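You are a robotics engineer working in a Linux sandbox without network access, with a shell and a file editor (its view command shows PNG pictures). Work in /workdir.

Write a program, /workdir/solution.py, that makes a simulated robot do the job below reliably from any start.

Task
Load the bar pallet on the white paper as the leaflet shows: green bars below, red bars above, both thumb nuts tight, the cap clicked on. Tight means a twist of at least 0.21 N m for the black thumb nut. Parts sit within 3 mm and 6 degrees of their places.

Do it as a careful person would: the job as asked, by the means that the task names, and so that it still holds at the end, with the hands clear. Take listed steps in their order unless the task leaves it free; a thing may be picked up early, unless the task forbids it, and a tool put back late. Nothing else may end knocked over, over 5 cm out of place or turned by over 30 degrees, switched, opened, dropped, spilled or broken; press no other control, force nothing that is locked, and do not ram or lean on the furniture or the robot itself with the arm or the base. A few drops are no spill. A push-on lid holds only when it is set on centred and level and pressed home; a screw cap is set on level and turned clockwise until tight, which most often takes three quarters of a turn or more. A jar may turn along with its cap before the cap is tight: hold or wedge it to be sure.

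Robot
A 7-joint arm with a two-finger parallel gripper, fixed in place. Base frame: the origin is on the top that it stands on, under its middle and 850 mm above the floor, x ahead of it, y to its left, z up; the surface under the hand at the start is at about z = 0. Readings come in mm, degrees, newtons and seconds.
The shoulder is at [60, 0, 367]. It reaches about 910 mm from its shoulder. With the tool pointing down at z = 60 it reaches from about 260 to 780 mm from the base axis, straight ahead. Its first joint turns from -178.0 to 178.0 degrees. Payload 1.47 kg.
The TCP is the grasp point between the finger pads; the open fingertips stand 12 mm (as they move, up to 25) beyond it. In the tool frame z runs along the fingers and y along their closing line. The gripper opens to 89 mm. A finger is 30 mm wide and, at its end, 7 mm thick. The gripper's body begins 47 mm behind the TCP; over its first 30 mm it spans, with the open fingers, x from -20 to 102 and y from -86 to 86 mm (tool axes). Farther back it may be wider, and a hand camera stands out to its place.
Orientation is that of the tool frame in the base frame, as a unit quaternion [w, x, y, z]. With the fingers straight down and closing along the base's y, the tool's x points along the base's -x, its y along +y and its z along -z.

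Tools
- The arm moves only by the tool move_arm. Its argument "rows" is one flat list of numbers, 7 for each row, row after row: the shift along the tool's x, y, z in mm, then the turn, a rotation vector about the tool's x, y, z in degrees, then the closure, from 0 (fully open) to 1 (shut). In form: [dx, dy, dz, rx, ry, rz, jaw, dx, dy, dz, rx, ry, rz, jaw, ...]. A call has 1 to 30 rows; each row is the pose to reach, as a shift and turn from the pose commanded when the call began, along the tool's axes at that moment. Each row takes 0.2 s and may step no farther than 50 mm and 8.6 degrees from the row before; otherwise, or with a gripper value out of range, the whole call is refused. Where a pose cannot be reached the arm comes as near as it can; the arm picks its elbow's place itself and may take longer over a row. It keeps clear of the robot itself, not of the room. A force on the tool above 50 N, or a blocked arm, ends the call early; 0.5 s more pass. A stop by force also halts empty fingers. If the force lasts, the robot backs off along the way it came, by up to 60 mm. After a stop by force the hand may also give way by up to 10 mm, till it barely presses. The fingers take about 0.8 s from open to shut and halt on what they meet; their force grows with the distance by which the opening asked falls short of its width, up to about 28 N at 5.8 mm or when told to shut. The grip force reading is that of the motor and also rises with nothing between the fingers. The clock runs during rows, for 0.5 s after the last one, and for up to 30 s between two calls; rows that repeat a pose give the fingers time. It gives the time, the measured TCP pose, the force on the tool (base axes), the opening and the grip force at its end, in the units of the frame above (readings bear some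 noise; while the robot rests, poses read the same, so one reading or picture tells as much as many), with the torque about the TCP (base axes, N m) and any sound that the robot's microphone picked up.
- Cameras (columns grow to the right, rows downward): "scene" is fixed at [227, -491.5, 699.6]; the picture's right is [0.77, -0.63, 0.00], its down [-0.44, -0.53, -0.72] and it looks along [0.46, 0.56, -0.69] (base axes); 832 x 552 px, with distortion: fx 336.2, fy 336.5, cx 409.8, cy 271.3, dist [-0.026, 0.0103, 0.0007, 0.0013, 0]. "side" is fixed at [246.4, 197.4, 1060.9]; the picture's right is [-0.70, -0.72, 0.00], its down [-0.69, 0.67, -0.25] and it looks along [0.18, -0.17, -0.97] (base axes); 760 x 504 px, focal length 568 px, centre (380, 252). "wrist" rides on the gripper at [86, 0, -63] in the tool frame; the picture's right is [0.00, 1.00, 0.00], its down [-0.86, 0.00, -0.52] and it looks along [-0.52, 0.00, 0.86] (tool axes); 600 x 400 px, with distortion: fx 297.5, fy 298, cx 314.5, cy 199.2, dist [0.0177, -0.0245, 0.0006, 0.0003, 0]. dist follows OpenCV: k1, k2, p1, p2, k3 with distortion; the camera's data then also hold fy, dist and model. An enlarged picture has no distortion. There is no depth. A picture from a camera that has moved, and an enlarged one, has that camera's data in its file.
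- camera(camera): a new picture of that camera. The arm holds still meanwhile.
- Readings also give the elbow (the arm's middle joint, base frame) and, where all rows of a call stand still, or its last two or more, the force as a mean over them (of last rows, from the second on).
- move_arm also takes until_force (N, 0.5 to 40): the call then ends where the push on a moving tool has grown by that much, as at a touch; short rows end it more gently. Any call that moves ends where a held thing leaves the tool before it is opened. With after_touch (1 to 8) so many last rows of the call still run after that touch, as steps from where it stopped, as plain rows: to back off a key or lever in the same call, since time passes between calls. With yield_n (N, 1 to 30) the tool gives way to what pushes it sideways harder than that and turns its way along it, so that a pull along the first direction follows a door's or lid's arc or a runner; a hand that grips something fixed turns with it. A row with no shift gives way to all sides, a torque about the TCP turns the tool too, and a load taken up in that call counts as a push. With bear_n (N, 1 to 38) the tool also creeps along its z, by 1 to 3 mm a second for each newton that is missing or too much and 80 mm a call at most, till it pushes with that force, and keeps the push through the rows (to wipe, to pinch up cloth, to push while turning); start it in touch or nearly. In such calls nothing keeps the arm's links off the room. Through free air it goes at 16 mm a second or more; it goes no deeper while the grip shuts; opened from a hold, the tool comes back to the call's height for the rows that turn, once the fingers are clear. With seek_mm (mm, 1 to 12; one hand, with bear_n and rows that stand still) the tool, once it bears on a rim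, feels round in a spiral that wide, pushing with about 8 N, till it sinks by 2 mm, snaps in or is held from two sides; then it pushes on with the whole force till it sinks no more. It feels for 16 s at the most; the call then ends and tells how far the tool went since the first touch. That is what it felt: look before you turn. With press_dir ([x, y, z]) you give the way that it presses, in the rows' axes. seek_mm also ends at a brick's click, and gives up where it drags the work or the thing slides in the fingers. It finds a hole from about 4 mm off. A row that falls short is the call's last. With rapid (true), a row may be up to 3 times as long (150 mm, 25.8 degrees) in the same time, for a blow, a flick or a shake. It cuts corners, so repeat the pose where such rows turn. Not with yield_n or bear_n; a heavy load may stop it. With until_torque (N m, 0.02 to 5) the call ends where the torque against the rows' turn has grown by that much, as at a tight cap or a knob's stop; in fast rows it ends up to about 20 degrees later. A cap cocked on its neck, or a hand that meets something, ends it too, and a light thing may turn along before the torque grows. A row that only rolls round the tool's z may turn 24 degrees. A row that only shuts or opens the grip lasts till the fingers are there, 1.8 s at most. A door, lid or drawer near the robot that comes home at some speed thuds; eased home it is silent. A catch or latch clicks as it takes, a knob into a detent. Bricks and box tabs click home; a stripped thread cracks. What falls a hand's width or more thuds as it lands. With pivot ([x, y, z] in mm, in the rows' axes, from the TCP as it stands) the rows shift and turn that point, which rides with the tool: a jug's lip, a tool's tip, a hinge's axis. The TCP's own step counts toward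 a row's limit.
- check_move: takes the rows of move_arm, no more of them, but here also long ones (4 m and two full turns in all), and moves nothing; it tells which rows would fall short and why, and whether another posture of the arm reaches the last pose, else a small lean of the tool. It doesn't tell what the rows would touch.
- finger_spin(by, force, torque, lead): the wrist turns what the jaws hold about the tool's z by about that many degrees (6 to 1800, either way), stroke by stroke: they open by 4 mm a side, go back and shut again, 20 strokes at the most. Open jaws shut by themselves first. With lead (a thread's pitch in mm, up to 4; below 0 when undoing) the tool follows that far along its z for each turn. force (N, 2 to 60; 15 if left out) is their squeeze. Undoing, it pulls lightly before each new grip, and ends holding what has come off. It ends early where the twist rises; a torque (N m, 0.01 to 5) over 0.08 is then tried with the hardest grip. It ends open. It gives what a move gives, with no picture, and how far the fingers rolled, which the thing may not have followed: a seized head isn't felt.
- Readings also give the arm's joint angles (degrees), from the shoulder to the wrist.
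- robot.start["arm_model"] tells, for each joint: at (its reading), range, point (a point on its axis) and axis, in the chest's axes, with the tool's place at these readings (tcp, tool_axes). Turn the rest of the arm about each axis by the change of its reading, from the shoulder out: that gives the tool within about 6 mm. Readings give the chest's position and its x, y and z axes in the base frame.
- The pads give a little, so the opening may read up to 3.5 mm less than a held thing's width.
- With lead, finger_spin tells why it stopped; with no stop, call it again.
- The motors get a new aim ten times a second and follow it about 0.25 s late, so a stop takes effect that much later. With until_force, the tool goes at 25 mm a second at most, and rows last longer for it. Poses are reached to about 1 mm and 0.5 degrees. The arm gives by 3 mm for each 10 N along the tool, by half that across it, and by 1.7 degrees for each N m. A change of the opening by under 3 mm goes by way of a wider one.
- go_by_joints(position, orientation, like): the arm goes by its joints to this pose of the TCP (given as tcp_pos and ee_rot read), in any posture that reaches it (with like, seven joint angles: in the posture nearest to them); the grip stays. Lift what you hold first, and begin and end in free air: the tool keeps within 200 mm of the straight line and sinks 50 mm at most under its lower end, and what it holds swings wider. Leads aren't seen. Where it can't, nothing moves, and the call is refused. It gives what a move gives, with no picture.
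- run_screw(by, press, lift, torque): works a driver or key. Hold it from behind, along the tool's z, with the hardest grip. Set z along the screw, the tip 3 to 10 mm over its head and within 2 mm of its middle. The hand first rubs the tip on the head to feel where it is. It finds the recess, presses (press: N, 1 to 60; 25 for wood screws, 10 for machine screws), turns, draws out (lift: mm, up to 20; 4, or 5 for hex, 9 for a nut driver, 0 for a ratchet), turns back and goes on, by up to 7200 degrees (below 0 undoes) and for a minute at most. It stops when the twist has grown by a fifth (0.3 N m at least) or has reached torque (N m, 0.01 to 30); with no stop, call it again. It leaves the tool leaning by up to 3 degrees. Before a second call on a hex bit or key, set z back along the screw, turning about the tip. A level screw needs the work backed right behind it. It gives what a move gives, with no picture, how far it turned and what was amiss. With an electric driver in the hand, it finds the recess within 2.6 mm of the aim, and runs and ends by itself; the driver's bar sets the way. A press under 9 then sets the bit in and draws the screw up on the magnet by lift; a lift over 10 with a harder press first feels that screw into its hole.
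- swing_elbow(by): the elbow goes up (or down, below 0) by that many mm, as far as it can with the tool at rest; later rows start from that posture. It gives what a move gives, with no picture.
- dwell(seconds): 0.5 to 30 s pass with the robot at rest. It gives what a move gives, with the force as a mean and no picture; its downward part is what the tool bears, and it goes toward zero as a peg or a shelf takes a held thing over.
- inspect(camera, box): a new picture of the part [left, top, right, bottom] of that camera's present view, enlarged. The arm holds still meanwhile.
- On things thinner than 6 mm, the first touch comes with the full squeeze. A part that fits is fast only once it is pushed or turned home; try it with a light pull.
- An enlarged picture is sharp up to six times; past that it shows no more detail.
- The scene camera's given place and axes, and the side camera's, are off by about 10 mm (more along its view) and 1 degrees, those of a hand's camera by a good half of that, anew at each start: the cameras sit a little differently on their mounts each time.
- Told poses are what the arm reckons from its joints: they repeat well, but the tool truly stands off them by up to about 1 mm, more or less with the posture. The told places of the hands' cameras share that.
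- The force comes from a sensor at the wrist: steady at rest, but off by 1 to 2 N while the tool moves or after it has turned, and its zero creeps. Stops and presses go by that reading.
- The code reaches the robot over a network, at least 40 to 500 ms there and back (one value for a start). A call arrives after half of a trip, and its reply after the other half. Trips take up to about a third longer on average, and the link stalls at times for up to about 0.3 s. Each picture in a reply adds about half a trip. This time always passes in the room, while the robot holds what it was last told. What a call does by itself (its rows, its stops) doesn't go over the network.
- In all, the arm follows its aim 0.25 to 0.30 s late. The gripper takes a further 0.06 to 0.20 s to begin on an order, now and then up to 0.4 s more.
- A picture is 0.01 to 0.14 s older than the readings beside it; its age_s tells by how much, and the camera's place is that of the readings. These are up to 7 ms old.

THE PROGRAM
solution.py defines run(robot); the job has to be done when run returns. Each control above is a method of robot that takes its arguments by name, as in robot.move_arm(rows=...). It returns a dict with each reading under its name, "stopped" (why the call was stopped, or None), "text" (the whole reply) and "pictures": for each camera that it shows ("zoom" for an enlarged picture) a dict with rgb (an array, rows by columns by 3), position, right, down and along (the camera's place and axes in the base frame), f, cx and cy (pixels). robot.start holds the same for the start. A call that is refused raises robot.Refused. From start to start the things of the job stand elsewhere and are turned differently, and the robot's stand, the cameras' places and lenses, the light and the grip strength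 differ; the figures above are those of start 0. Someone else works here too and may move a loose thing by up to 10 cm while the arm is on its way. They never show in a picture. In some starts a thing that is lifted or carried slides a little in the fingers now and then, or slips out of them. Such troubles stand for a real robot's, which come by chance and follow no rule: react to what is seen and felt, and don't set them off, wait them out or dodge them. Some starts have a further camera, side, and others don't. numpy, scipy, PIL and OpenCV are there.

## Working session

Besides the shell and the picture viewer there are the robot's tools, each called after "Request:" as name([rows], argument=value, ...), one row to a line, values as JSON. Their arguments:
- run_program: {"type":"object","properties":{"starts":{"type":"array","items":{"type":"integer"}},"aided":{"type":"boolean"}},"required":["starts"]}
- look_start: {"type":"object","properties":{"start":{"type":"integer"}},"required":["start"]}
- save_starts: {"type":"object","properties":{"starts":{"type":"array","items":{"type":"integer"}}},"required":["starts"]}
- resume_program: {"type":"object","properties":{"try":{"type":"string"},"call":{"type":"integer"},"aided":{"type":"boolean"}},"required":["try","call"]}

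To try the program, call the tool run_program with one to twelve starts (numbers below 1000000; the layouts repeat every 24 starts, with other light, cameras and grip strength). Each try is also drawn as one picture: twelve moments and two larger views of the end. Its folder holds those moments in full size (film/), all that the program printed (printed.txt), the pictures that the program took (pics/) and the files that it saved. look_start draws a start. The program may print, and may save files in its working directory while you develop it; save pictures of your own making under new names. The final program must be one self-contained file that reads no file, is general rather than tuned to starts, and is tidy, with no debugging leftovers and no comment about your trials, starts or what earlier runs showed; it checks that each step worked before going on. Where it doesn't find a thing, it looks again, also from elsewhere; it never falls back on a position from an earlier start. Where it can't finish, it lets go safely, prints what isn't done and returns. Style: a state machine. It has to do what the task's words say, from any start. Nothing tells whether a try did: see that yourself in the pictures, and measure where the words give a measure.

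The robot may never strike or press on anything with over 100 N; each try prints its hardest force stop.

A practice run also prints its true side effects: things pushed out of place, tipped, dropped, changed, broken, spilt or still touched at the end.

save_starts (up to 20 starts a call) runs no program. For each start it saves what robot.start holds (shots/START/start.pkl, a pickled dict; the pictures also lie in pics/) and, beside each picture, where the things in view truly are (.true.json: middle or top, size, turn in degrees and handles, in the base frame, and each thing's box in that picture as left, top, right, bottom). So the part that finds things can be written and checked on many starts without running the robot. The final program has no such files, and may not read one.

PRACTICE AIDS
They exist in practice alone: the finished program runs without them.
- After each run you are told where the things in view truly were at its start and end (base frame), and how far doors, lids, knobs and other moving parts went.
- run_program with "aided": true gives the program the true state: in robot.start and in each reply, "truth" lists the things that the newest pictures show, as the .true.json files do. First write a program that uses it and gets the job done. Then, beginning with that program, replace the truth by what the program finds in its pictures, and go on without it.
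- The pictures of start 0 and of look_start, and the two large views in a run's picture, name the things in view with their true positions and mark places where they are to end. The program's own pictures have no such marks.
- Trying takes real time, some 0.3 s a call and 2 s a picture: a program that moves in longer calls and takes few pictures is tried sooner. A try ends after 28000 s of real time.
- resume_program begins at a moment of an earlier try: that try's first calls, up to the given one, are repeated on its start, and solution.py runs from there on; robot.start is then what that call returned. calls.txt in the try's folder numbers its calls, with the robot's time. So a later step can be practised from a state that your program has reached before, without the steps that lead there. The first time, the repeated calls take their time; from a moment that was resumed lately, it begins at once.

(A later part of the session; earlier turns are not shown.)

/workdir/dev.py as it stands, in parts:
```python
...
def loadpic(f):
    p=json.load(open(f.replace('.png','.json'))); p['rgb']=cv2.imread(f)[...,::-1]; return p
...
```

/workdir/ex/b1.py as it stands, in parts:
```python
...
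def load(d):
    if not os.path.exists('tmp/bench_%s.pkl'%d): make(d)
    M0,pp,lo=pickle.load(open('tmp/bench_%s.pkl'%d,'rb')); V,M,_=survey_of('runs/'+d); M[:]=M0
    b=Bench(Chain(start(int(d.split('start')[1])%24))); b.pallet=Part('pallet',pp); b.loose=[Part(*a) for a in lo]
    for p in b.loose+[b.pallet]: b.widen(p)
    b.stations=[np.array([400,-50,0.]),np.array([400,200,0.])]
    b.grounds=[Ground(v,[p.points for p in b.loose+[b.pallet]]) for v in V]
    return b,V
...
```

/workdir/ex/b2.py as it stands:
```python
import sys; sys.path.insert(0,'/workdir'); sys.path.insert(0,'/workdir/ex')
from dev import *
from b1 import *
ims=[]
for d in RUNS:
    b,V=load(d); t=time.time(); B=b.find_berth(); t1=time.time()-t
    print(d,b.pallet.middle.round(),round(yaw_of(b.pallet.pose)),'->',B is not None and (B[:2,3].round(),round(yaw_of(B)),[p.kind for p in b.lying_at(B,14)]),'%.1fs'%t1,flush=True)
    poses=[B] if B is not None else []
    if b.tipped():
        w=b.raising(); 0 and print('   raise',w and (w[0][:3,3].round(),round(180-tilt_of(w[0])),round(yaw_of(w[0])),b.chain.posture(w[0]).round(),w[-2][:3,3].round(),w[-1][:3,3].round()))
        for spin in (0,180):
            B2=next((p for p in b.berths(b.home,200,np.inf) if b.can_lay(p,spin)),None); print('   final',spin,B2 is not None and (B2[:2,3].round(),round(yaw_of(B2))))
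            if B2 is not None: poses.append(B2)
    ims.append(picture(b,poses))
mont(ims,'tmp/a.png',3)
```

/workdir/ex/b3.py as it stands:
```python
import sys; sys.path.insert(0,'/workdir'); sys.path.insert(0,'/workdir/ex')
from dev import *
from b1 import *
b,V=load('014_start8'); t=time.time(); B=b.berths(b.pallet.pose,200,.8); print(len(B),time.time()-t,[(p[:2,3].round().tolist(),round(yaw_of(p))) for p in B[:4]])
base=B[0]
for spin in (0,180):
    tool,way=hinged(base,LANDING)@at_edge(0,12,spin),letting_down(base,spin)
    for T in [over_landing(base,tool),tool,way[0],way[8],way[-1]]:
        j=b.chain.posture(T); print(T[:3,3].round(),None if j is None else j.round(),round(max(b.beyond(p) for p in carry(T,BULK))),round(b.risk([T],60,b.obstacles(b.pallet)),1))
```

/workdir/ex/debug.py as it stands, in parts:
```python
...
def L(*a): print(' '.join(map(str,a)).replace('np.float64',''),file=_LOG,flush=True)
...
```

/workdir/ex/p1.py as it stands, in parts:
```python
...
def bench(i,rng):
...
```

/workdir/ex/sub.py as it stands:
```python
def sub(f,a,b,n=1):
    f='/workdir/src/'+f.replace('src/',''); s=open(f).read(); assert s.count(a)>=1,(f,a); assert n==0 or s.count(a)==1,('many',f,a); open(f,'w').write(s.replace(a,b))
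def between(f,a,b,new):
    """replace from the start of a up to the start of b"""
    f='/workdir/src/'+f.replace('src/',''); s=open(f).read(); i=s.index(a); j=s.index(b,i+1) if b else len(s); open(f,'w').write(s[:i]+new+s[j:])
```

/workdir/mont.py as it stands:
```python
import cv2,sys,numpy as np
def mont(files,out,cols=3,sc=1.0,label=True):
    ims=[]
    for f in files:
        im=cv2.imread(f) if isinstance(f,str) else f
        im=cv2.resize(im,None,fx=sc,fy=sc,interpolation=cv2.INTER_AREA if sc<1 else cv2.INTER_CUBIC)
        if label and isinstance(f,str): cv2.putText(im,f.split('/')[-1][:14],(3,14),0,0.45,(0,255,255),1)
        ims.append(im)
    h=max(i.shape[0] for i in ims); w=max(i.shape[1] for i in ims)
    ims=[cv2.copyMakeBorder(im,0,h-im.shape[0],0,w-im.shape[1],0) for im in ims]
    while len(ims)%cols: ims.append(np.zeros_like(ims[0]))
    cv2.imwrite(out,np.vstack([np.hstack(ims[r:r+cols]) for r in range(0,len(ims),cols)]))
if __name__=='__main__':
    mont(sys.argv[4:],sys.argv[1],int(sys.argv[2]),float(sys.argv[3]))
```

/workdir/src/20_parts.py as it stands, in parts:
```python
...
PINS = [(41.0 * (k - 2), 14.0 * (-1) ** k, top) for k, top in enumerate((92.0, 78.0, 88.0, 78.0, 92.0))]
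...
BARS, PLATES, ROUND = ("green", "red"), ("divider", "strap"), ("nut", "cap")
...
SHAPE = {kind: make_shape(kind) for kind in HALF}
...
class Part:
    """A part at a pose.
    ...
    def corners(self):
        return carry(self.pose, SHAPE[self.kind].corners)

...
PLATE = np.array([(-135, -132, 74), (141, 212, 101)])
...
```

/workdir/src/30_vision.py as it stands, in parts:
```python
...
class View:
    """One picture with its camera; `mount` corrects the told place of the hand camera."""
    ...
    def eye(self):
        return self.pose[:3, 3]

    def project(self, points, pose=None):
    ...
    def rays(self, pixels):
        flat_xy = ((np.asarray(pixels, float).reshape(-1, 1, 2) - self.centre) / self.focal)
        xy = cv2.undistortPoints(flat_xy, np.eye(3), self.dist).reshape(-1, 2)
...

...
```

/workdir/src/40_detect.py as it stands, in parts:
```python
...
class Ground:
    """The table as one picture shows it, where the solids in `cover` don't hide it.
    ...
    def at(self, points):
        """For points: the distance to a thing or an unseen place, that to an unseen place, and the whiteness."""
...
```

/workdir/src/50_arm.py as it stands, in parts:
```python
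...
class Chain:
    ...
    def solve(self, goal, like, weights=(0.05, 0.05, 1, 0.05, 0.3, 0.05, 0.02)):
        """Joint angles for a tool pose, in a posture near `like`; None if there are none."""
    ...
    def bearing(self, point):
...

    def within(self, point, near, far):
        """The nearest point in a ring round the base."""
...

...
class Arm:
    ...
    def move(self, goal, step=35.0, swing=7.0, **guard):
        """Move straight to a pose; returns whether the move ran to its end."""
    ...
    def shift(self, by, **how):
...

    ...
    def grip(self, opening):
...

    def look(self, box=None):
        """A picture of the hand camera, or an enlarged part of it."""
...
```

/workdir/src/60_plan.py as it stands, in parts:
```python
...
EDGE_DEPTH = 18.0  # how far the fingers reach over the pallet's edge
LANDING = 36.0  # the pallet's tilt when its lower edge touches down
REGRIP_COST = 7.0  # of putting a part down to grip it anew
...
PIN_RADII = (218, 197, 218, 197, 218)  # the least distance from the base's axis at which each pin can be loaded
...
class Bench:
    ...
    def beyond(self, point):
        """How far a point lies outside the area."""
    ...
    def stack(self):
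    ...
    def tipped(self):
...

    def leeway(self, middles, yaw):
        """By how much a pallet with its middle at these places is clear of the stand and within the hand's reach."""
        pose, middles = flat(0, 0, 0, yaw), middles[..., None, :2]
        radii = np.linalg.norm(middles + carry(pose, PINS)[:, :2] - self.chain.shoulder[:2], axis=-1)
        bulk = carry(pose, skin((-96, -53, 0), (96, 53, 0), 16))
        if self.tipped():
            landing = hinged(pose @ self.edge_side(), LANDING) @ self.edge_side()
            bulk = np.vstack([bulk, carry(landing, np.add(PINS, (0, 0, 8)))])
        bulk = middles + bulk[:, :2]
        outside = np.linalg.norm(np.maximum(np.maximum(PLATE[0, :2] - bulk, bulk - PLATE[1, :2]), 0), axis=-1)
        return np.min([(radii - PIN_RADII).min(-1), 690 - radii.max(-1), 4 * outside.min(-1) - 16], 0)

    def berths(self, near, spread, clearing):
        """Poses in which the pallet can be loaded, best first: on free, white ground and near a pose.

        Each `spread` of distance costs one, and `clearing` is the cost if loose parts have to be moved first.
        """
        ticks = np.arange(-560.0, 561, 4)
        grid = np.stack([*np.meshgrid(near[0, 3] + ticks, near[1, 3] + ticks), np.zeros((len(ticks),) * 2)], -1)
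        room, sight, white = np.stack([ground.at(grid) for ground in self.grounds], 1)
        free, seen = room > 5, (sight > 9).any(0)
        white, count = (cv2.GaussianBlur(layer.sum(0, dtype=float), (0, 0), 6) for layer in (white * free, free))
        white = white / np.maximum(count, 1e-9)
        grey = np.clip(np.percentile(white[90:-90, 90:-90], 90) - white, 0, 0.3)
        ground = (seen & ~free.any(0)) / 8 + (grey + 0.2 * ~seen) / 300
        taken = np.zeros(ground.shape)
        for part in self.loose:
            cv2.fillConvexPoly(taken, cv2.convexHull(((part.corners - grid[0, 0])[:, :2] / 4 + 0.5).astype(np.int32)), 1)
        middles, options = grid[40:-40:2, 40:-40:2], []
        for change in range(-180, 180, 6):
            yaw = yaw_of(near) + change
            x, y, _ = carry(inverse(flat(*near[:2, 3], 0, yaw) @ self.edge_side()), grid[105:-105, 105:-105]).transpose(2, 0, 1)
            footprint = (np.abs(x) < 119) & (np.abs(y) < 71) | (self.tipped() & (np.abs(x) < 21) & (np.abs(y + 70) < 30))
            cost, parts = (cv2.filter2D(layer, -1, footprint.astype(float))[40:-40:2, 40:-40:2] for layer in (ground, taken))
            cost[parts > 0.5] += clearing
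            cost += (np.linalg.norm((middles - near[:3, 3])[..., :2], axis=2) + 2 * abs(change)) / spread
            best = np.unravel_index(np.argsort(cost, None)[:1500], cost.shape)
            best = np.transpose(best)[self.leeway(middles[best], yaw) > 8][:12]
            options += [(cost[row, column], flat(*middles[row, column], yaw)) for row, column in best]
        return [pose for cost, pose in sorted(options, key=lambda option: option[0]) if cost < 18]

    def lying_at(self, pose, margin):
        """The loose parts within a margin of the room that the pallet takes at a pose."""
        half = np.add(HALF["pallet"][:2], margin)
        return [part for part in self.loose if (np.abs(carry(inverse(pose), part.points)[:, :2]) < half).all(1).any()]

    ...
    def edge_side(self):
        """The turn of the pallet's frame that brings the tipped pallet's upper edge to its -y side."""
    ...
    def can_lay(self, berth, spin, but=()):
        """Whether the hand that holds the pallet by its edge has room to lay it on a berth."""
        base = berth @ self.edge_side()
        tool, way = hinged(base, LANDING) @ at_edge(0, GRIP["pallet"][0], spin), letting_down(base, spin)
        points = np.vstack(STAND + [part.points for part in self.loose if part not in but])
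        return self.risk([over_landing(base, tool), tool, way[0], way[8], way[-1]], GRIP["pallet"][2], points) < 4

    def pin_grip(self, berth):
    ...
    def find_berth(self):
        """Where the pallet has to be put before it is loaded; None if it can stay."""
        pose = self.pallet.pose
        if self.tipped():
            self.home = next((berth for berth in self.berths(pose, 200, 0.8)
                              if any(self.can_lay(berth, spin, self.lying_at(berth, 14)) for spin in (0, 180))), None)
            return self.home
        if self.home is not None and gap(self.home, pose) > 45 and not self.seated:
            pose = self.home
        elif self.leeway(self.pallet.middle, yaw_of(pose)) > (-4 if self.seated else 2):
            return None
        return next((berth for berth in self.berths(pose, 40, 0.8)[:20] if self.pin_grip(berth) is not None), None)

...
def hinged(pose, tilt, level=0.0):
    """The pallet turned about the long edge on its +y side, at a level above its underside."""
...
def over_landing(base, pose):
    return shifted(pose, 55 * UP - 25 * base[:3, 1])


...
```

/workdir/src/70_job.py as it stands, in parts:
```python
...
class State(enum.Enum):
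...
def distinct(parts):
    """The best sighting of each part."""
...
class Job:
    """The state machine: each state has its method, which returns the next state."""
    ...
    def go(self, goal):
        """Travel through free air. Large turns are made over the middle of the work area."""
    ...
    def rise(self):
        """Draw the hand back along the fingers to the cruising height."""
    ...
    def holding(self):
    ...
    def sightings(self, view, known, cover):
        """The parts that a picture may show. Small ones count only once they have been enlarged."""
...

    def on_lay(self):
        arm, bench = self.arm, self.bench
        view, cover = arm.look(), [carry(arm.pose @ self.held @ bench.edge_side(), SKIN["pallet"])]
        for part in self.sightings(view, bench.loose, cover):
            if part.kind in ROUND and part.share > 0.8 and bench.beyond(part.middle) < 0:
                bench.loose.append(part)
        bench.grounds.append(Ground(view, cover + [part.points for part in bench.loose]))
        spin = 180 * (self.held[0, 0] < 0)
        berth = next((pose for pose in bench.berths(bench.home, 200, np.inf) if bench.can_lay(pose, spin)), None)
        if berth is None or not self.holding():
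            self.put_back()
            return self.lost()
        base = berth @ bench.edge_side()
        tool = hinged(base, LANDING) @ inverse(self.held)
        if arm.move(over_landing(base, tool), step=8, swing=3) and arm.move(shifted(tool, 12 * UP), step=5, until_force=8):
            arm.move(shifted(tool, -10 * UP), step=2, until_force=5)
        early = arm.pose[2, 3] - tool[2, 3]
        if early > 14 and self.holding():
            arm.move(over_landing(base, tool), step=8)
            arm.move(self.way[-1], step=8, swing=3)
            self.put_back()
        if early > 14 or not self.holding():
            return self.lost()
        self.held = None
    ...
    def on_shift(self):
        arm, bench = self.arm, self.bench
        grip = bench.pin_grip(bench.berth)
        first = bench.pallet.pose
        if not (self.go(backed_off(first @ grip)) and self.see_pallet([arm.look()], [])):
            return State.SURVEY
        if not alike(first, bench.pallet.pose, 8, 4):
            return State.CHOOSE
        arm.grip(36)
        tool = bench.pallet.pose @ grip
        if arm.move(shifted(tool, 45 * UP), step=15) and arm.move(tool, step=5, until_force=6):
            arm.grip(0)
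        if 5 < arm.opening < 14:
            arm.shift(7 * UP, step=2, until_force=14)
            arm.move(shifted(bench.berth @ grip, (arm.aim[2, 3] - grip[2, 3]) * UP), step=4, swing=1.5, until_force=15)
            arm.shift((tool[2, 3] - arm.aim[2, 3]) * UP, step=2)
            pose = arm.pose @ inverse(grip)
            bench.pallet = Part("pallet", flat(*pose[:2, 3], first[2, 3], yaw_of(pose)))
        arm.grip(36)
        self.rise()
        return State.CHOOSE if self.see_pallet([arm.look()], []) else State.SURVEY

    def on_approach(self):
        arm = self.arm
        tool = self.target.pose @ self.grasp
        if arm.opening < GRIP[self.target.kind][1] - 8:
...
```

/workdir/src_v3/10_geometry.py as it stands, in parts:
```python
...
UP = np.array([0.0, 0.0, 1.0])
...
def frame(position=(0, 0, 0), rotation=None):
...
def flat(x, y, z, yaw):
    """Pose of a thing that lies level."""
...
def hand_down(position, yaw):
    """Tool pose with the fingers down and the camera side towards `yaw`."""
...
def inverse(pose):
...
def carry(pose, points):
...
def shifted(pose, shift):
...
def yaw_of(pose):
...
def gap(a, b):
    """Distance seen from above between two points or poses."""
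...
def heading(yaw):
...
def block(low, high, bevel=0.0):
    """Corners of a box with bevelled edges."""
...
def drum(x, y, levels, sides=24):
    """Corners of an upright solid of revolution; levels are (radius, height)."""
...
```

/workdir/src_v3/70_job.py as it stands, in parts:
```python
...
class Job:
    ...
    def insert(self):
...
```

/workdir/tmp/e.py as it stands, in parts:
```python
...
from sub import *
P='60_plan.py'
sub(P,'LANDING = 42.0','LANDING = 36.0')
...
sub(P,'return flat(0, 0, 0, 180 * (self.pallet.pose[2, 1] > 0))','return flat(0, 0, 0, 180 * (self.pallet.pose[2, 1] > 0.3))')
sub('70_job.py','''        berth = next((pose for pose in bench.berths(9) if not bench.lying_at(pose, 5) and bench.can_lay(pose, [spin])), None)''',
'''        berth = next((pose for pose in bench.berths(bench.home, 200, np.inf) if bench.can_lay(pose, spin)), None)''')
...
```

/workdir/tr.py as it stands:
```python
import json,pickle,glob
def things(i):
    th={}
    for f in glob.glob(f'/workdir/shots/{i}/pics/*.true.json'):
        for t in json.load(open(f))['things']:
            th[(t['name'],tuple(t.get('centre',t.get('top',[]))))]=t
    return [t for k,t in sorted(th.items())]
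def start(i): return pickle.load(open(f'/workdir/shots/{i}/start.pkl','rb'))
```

```bash
cd /workdir && python3 - <<'E'
import sys; sys.path.insert(0,'/workdir/ex')
from sub import *
sub('60_plan.py','white[90:-90, 90:-90], 90)','white[105:-105, 105:-105], 80)')
sub('60_plan.py','self.berths(pose, 200, 0.8)','self.berths(pose, 140, 0.8)')
sub('70_job.py','berths(bench.home, 200,','berths(bench.home, 140,')
E
sed -i 's/,200,/,140,/' ex/b2.py ex/b3.py; python3 ex/b3.py
```

```text
720 1.129974365234375 [([264.0, 158.0], 125), ([256.0, 158.0], 113), ([264.0, 158.0], 131), ([264.0, 158.0], 119)]
[320. 196. 140.] [ 36.  36.   0. 108.   1.  91. -89.] 102 inf
[299. 182.  85.] [ 36.  40.   0. 113.   1.  82. -89.] 83 3.2
[295. 179.  82.] [ 36.  40.   0. 114.   1.  81. -89.] 80 2.9
[296. 180.  39.] [ 37.  29.   0. 136.   1.  46. -89.] 22 0.0
[316. 193.  39.] [ 36.  31.   0. 131.   1.  49. -89.] 40 0.0
[320. 196. 140.] [ 36.  36.   0. 108.   1.  91.  91.] 102 inf
[299. 182.  85.] [ 36.  40.   0. 113.   1.  82.  91.] 83 3.2
[295. 179.  82.] [ 36.  40.   0. 114.   1.  81.  91.] 80 2.9
[296. 180.  39.] [ 37.  29.   0. 136.   1.  46.  91.] 22 0.0
[316. 193.  39.] [ 36.  31.   0. 131.   1.  49.  91.] 40 0.0
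```

```bash
cd /workdir && python3 - <<'E'
import sys; sys.path.insert(0,'/workdir')
from dev import *
v=View(loadpic('shots/16/pics/000_scene.png')) if os.path.exists('shots/16/pics/000_scene.png') else None
print(glob.glob('shots/16/pics/*.png'),v.eye)
im=np.clip(v.rgb,0,255).astype(np.uint8)[...,::-1].copy(); im=cv2.resize(im,None,fx=3,fy=3,interpolation=cv2.INTER_CUBIC)
px=lambda p:tuple(((v.project(np.array(p,float))+.5)*3).astype(int).tolist())
e=lambda s,u,z:((s-u)/2**.5,(s+u)/2**.5,z)
for s in (550,600,650,700,750):
    cv2.line(im,px(e(s,-300,0)),px(e(s,-260,0)),(0,0,255),1); cv2.putText(im,str(s),px(e(s,-310,0)),0,.45,(0,0,255))
c=px(e(620,-50,100)); x0,y0=max(c[0]-450,0),max(c[1]-330,0); print(x0,y0)
cv2.imwrite('tmp/a.png',im[y0:y0+600,x0:x0+900])
E
```

```text
['shots/16/pics/000_scene.png', 'shots/16/pics/000_wrist.png', 'shots/16/pics/000_side.png'] [ 47.8 491.5 697.8]
0 1156
```

```bash
cd /workdir && python3 - <<'E'
import sys; sys.path.insert(0,'/workdir'); sys.path.insert(0,'/workdir/ex')
from dev import *
from b1 import load
b,V=load('014_start16')
for v in V: print(v.eye.round(),v.project(np.array([[560,400,100.],[600,280,0]])).round().tolist())
ims=[np.clip(v.rgb,0,255).astype(np.uint8)[...,::-1].copy() for v in (V[2],V[4],V[5],V[1])]
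mont(ims,'tmp/a.png',2)
E
```

```text
[443.  48. 450.] [[494.0, -969.0], [446.0, -259.0]]
[ 422. -131.  449.] [[275.0, 342.0], [250.0, 262.0]]
[511. 187. 449.] [[188.0, 156.0], [218.0, 41.0]]
[511. 187. 280.] [[110.0, 243.0], [165.0, 55.0]]
[412. 339. 280.] [[588.0, 80.0], [430.0, 184.0]]
[413. 339. 449.] [[463.0, 49.0], [394.0, 131.0]]
```

View /workdir/tmp/a.png

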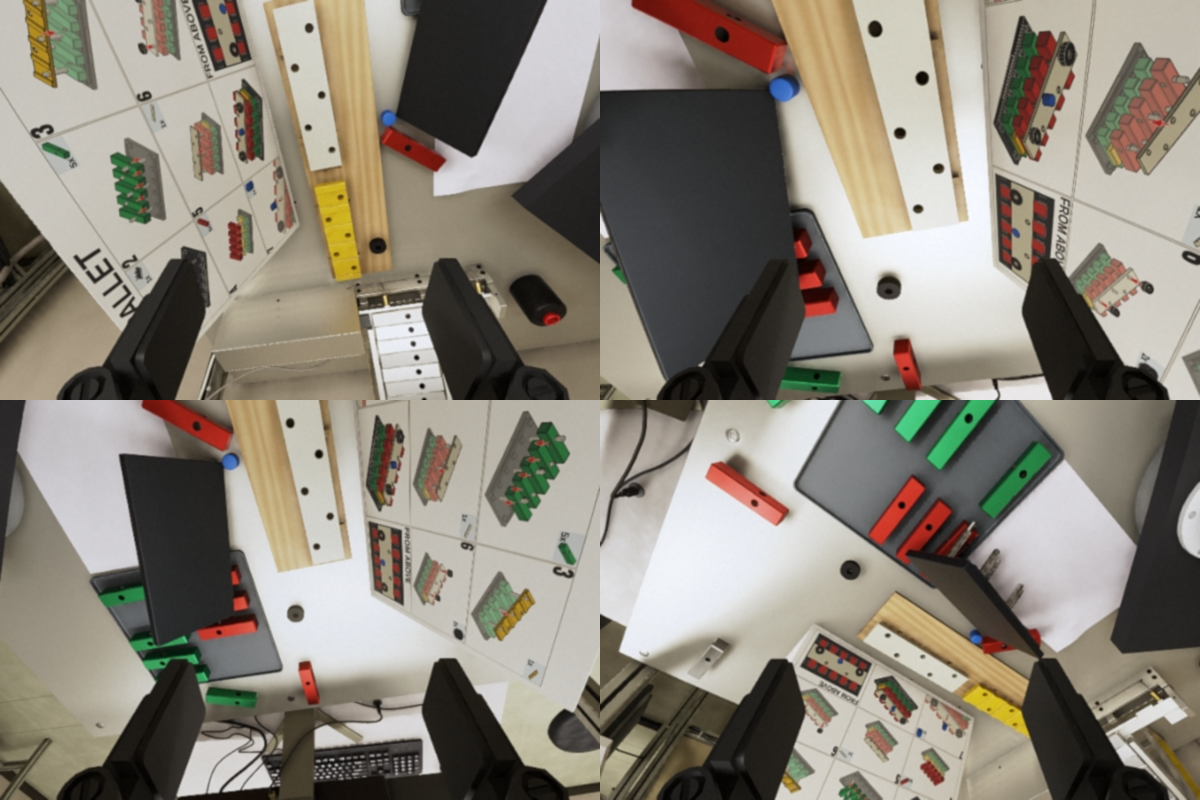

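```bash
cd /workdir && python3 - <<'E'
import sys; sys.path.insert(0,'/workdir'); sys.path.insert(0,'/workdir/ex')
from dev import *
from b1 import load
b,V=load('014_start16')
def tri(obs):
    A=np.zeros((3,3)); c=np.zeros(3)
    for v,p in obs:
        r=v.rays([p])[0]; M=np.eye(3)-np.outer(r,r); A+=M; c+=M@v.eye
    x=np.linalg.solve(A,c); return x.round(),'s',round((x[0]+x[1])/2**.5),'out',round(b.beyond(x))
print(tri([(V[2],(143,97)),(V[5],(467,146))]),tri([(V[2],(45,132)),(V[5],(566,173))]),tri([(V[4],(393,262)),(V[5],(367,192)),(V[1],(212,226))]))
E
```

```text
(array([609., 330., 157.]), 's', 664, 'out', 124) (array([640., 360., 233.]), 's', 707, 'out', 167) (array([638., 174.,   6.]), 's', 575, 'out', 58)
```

```bash
cd /workdir && python3 - <<'E'
import sys; sys.path.insert(0,'/workdir/ex')
from sub import *
sub('60_plan.py','LANDING = 36.0','LANDING = 40.0')
sub('60_plan.py','55 * UP - 25 * base[:3, 1]','55 * UP - 10 * base[:3, 1]')
sub('60_plan.py','points) < 4\n','points) < 6\n')
sub('60_plan.py','carry(landing, np.add(PINS, (0, 0, 8)))])','carry(landing, np.add(PINS, (0, 0, 8))), carry(pose, block((-113, -42, 0), (113, 42, 0)))])')
E
python3 ex/b2.py
```

```text
014_start6 [363. 129.  74.] 132 -> False 14.3sTraceback (most recent call last):
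  File "/workdir/ex/b2.py", line 12, in <module>
    B2=next((p for p in b.berths(b.home,140,np.inf) if b.can_lay(p,spin)),None); print('   final',spin,B2 is not None and (B2[:2,3].round(),round(yaw_of(B2))))
                        ~~~~~~~~^^^^^^^^^^^^^^^^^^^
  File "/workdir/src/60_plan.py", line 165, in berths
    grid = np.stack([*np.meshgrid(near[0, 3] + ticks, near[1, 3] + ticks), np.zeros((len(ticks),) * 2)], -1)
                                  ~~~~^^^^^^
TypeError: 'NoneType' object is not subscriptable
```

```bash
cd /workdir && sed -i 's/014_start8/014_start6/' ex/b3.py && python3 ex/b3.py | head -6
```

```text
720 1.0089590549468994 [([627.0, 65.0], 132), ([635.0, 73.0], 132), ([643.0, 81.0], 132), ([635.0, 65.0], 132)]
[661.  96. 148.] None 184 inf
[654.  89.  93.] None 175 inf
[650.  86.  89.] None 170 inf
[656.  91.  39.] [  15.   81.   -1.   34.  -13.   92. -116.] 108 inf
[674. 107.  39.] None 132 inf
```

```bash
cd /workdir && cat > tmp/e.py <<'E'
import sys; sys.path.insert(0,'/workdir/ex')
from sub import *
P='60_plan.py'
between(P,'    def leeway(','    def lying_at(','''    def leeway(self, middles, yaw):
        """By how much a pallet with its middle at these places is clear of the stand and within the hand's reach."""
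        pose, middles = flat(0, 0, 0, yaw), middles[..., None, :2]
        radii = np.linalg.norm(middles + carry(pose, PINS)[:, :2] - self.chain.shoulder[:2], axis=-1)
        bulk = [(x, y, 0) for x in np.linspace(-96, 96, 13) for y in (-53, 53)]
        if self.tipped():
            landing = hinged(self.edge_side(), LANDING) @ self.edge_side()
            bulk += [(x, y, 0) for x in (-113, 113) for y in range(-42, 43, 14)] + list(carry(landing, np.add(PINS, 8 * UP)))
        bulk = middles + carry(pose, bulk)[:, :2]
        outside = np.linalg.norm(np.maximum(np.maximum(PLATE[0, :2] - bulk, bulk - PLATE[1, :2]), 0), axis=-1)
        return np.min([(radii - PIN_RADII).min(-1), 690 - radii.max(-1), 4 * outside.min(-1) - 16], 0)

    def ground_costs(self, grid):
        """For a grid of points on the table: what it costs to cover each, and whether a loose part lies there."""
        room, sight, white = np.stack([ground.at(grid) for ground in self.grounds], 1)
        free, seen = room > 5, (sight > 9).any(0)
        white, count = (cv2.GaussianBlur(layer.sum(0, dtype=float), (0, 0), 6) for layer in (white * free, free))
        white = white / np.maximum(count, 1e-9)
        near = np.linalg.norm(grid - grid.mean((0, 1)), axis=2) < 150
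        grey = np.clip(np.percentile(white[near], 80) - white, 0, 0.3)
        taken = np.zeros(grey.shape)
        for part in self.loose:
            cells = (part.corners - grid[0, 0])[:, :2] / (grid[0, 1, 0] - grid[0, 0, 0])
            cv2.fillConvexPoly(taken, cv2.convexHull(cells.round().astype(np.int32)), 1)
        return (seen & ~free.any(0)) / 8 + (grey + 0.1 * ~seen) / 300, taken

    def berths(self, near, farthest, clearing):
        """Poses in which the pallet can be loaded, best first: on free, white ground and near a pose.

        `clearing` is the cost where loose parts have to be moved first.
        """
        ticks = np.arange(-farthest - 160.0, farthest + 161, 4)
        grid = np.stack([*np.meshgrid(near[0, 3] + ticks, near[1, 3] + ticks), np.zeros((len(ticks),) * 2)], -1)
        layers, inner, core = self.ground_costs(grid), np.s_[40:-40, 40:-40], np.s_[farthest // 4:-farthest // 4]
        away, options = np.linalg.norm((grid - near[:3, 3])[inner][..., :2], axis=2), []
        for change in range(-180, 180, 6):
            yaw = yaw_of(near) + change
            x, y, _ = np.moveaxis(carry(inverse(flat(*near[:2, 3], 0, yaw) @ self.edge_side()), grid[core, core]), 2, 0)
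            footprint = (abs(x) < 119) & (abs(y) < 71) | (self.tipped() & (abs(x) < 21) & (abs(y + 70) < 30))
            cost, taken = (cv2.filter2D(layer, -1, footprint.astype(float))[inner] for layer in layers)
            cost += clearing * (taken > 0.5) + (away + 2 * abs(change)) / (120 if self.tipped() else 40)
            cost[away > farthest] = 99
            cost[cost < 18] += 99 * (self.leeway(grid[inner][cost < 18], yaw) < 8)
            best = (cost < 18) & (cost <= cv2.erode(cost, np.ones((7, 7))))
            options += [(value, flat(*middle, yaw)) for value, middle in zip(cost[best], grid[inner][best])]
        return [pose for _, pose in sorted(options, key=lambda option: option[0])]

''')
sub(P,'self.berths(pose, 140, 0.8)','self.berths(pose, 160, 0.8)')
sub(P,'self.berths(pose, 40, 0.8)','self.berths(pose, 120, 0.8)')
sub('70_job.py','berths(bench.home, 140, np.inf)','berths(bench.home, 480, 99)')
E
python3 tmp/e.py; sed -i 's/,140,np.inf/,480,99/; s/print(.   final.,spin,/print("   final",spin,"%.0fs"%(time.time()-t),/' ex/b2.py; python3 ex/b2.py
```

```text
014_start6 [363. 129.  74.] 132 -> (array([295., 145.]), 156, ['nut', 'nut']) 0.8s
   final 0 4s (array([ 267., -231.]), 108)
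   final 180 8s (array([ 267., -231.]), 108)
014_start8 [352. 142.  77.] 125 -> (array([272., 162.]), 131, []) 0.8s
   final 0 4s (array([272., 162.]), 131)
   final 180 8s (array([272., 162.]), 131)
014_start12 [326. 128.  76.] 147 -> (array([270., 116.]), 111, ['green', 'red']) 1.1s
   final 0 5s (array([262., 148.]), 111)
   final 180 8s (array([262., 148.]), 111)
014_start16 [362. 121.  80.] 122 -> (array([270., 153.]), 122, ['red']) 0.7s
   final 0 5s (array([118., 333.]), 92)
   final 180 8s (array([118., 301.]), 152)
014_start21 [336. 122.  77.] 143 -> (array([272., 142.]), 131, []) 0.8s
   final 0 4s (array([272., 142.]), 131)
   final 180 7s (array([272., 142.]), 131)
016_start14 [331.  25.  -1.] 45 -> (array([351.,   9.]), 45, []) 0.5s
```

View /workdir/tmp/a.png

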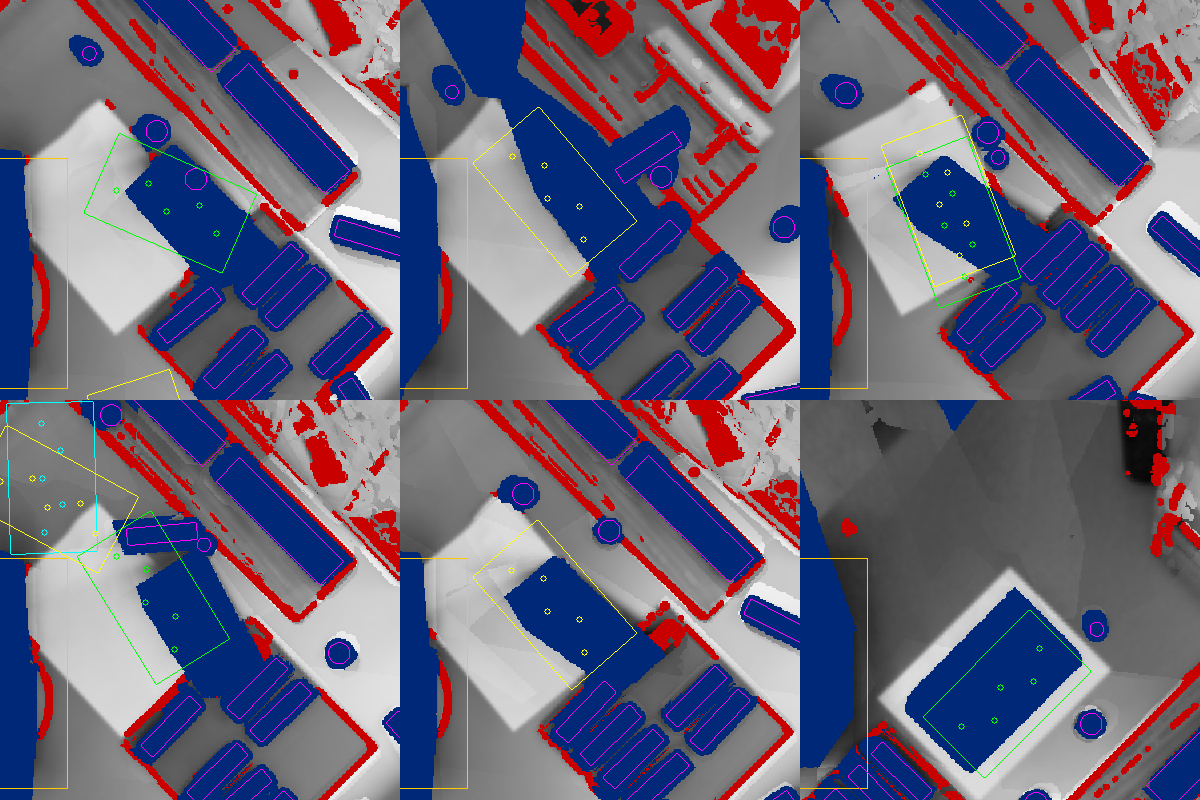

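```bash
cd /workdir && cat > tmp/e.py <<'E'
import sys; sys.path.insert(0,'/workdir/ex')
from sub import *
P='60_plan.py'; J='70_job.py'
sub(P,'def ground_costs(self, grid):','def ground_costs(self, grid, doubt):')
between(P,'        taken = np.zeros(grey.shape)','    def berths(','''        cost, taken = ~free.any(0) * np.where(seen, 1 / 8, doubt) + grey / 300, np.zeros(grey.shape)
        for part in self.loose:
            cells = (part.corners - grid[0, 0])[:, :2] / (grid[0, 1, 0] - grid[0, 0, 0])
            hull = cv2.convexHull(cells.round().astype(np.int32))
            cv2.fillConvexPoly(taken, hull, 1)
            if part.kind not in ROUND and part.corners[:, 2].min() > 2.5:  # it lies on a tray or a board
                cv2.polylines(cost, [hull], True, 1 / 8, 7)
        return cost, taken

''')
sub(P,'''    def berths(self, near, farthest, clearing):''','''    def berths(self, near, farthest, at_once=False):''')
sub(P,'''        `clearing` is the cost where loose parts have to be moved first.''','''        Unless it is to go there at once, loose parts may lie there and some of the ground may be hidden.''')
sub(P,'''        layers, inner, core = self.ground_costs(grid), np.s_[40:-40, 40:-40], np.s_[farthest // 4:-farthest // 4]
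''','''        doubt, clearing = (1 / 20, 99) if at_once else (1 / 3000, 0.8)
        layers, inner, core = self.ground_costs(grid, doubt), np.s_[40:-40, 40:-40], np.s_[farthest // 4:-farthest // 4]
''')
sub(P,'160, 0.8)','160)'); sub(P,'120, 0.8)','120)')
between(J,'    def on_lay(','        if berth is None or not self.holding():','''    def look_past_pallet(self):
        """See the ground that the pallet hid, from several places because its pins are in the way."""
        arm, bench = self.arm, self.bench
        for step in (1, 0, -1):
            arm.move(self.way[-1] @ self.held @ frame((32 * step, 0, 25 * step)) @ inverse(self.held), step=12)
            view, pose = arm.look(), arm.pose @ self.held @ bench.edge_side()
            cover = [carry(pose, SHAPE["pallet"].corners)] + [carry(pose, drum(x, y, [(6, 0), (6, z)])) for x, y, z in PINS]
            for part in distinct(self.sightings(view, bench.loose, cover)):
                if part.kind != "pallet" and part.share > 0.8 and bench.beyond(part.middle) < 0:
                    bench.loose = distinct(bench.loose + [part])
            bench.grounds.append(Ground(view, cover + [part.points for part in bench.loose]))

    def on_lay(self):
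        arm, bench = self.arm, self.bench
        self.look_past_pallet()
        spin = 180 * (self.held[0, 0] < 0)
        berth = next((pose for pose in bench.berths(bench.home, 480, True) if bench.can_lay(pose, spin)), None)
''')
sub(J,'''        if arm.move(over_landing(base, tool), step=8, swing=3) and arm.move(shifted(tool, 12 * UP), step=5, until_force=8):
''','''        if gap(berth, bench.home) > 80:
            self.go(hand_down((*self.chain.within(berth[:3, 3], 380, 640)[:2], arm.aim[2, 3]), yaw_of(tool)))
        if arm.move(over_landing(base, tool), step=8, swing=3) and arm.move(shifted(tool, 12 * UP), step=5, until_force=8):
''')
between(J,'        if 5 < arm.opening < 14:','        arm.grip(36)\n        self.rise()','''        if 5 < arm.opening < 14:
            goal = shifted(bench.berth @ grip, first[2, 3] * UP)
            lift = 7 if gap(goal, tool) < 45 else 110
            arm.shift(lift * UP, step=3, until_force=16)
            if lift > 50:
                outside = shifted(goal, 45 * heading(self.chain.bearing(goal[:3, 3])) + 45 * UP)
                self.go(shifted(outside, 65 * UP))
                arm.move(outside, step=5, until_force=8)
            arm.move(shifted(goal, (arm.aim[2, 3] - goal[2, 3]) * UP), step=4, swing=1.5, until_force=15)
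            arm.move(shifted(goal, -4 * UP), step=3, until_force=5)
            pose = arm.pose @ inverse(grip)
            bench.pallet = Part("pallet", flat(*pose[:2, 3], first[2, 3], yaw_of(pose)))
''')
E
python3 tmp/e.py; sed -i 's/,480,99/,480/' ex/b2.py; python3 ex/b2.py | grep -v final
cat > ex/stop1.py <<'E'

_oc=Job.on_choose
def _choose(self):
    r=_oc(self)
    if r is State.APPROACH and self.bench.berth is None: L('TEST END'); return State.FINISH
    return r
Job.on_choose=_choose
E
./build.sh ex/stop1.py
```

```text
014_start6 [363. 129.  74.] 132 -> (array([295., 145.]), 156, ['nut', 'nut']) 0.5s
014_start8 [352. 142.  77.] 125 -> (array([232., 190.]), 119, []) 0.5s
014_start12 [326. 128.  76.] 147 -> (array([262., 160.]), 111, ['nut', 'cap']) 0.9s
014_start16 [362. 121.  80.] 122 -> (array([270., 153.]), 122, ['red']) 0.5s
014_start21 [336. 122.  77.] 143 -> (array([268., 142.]), 125, []) 0.7s
016_start14 [331.  25.  -1.] 45 -> (array([351.,   9.]), 45, []) 0.6s
2086 solution.py
```

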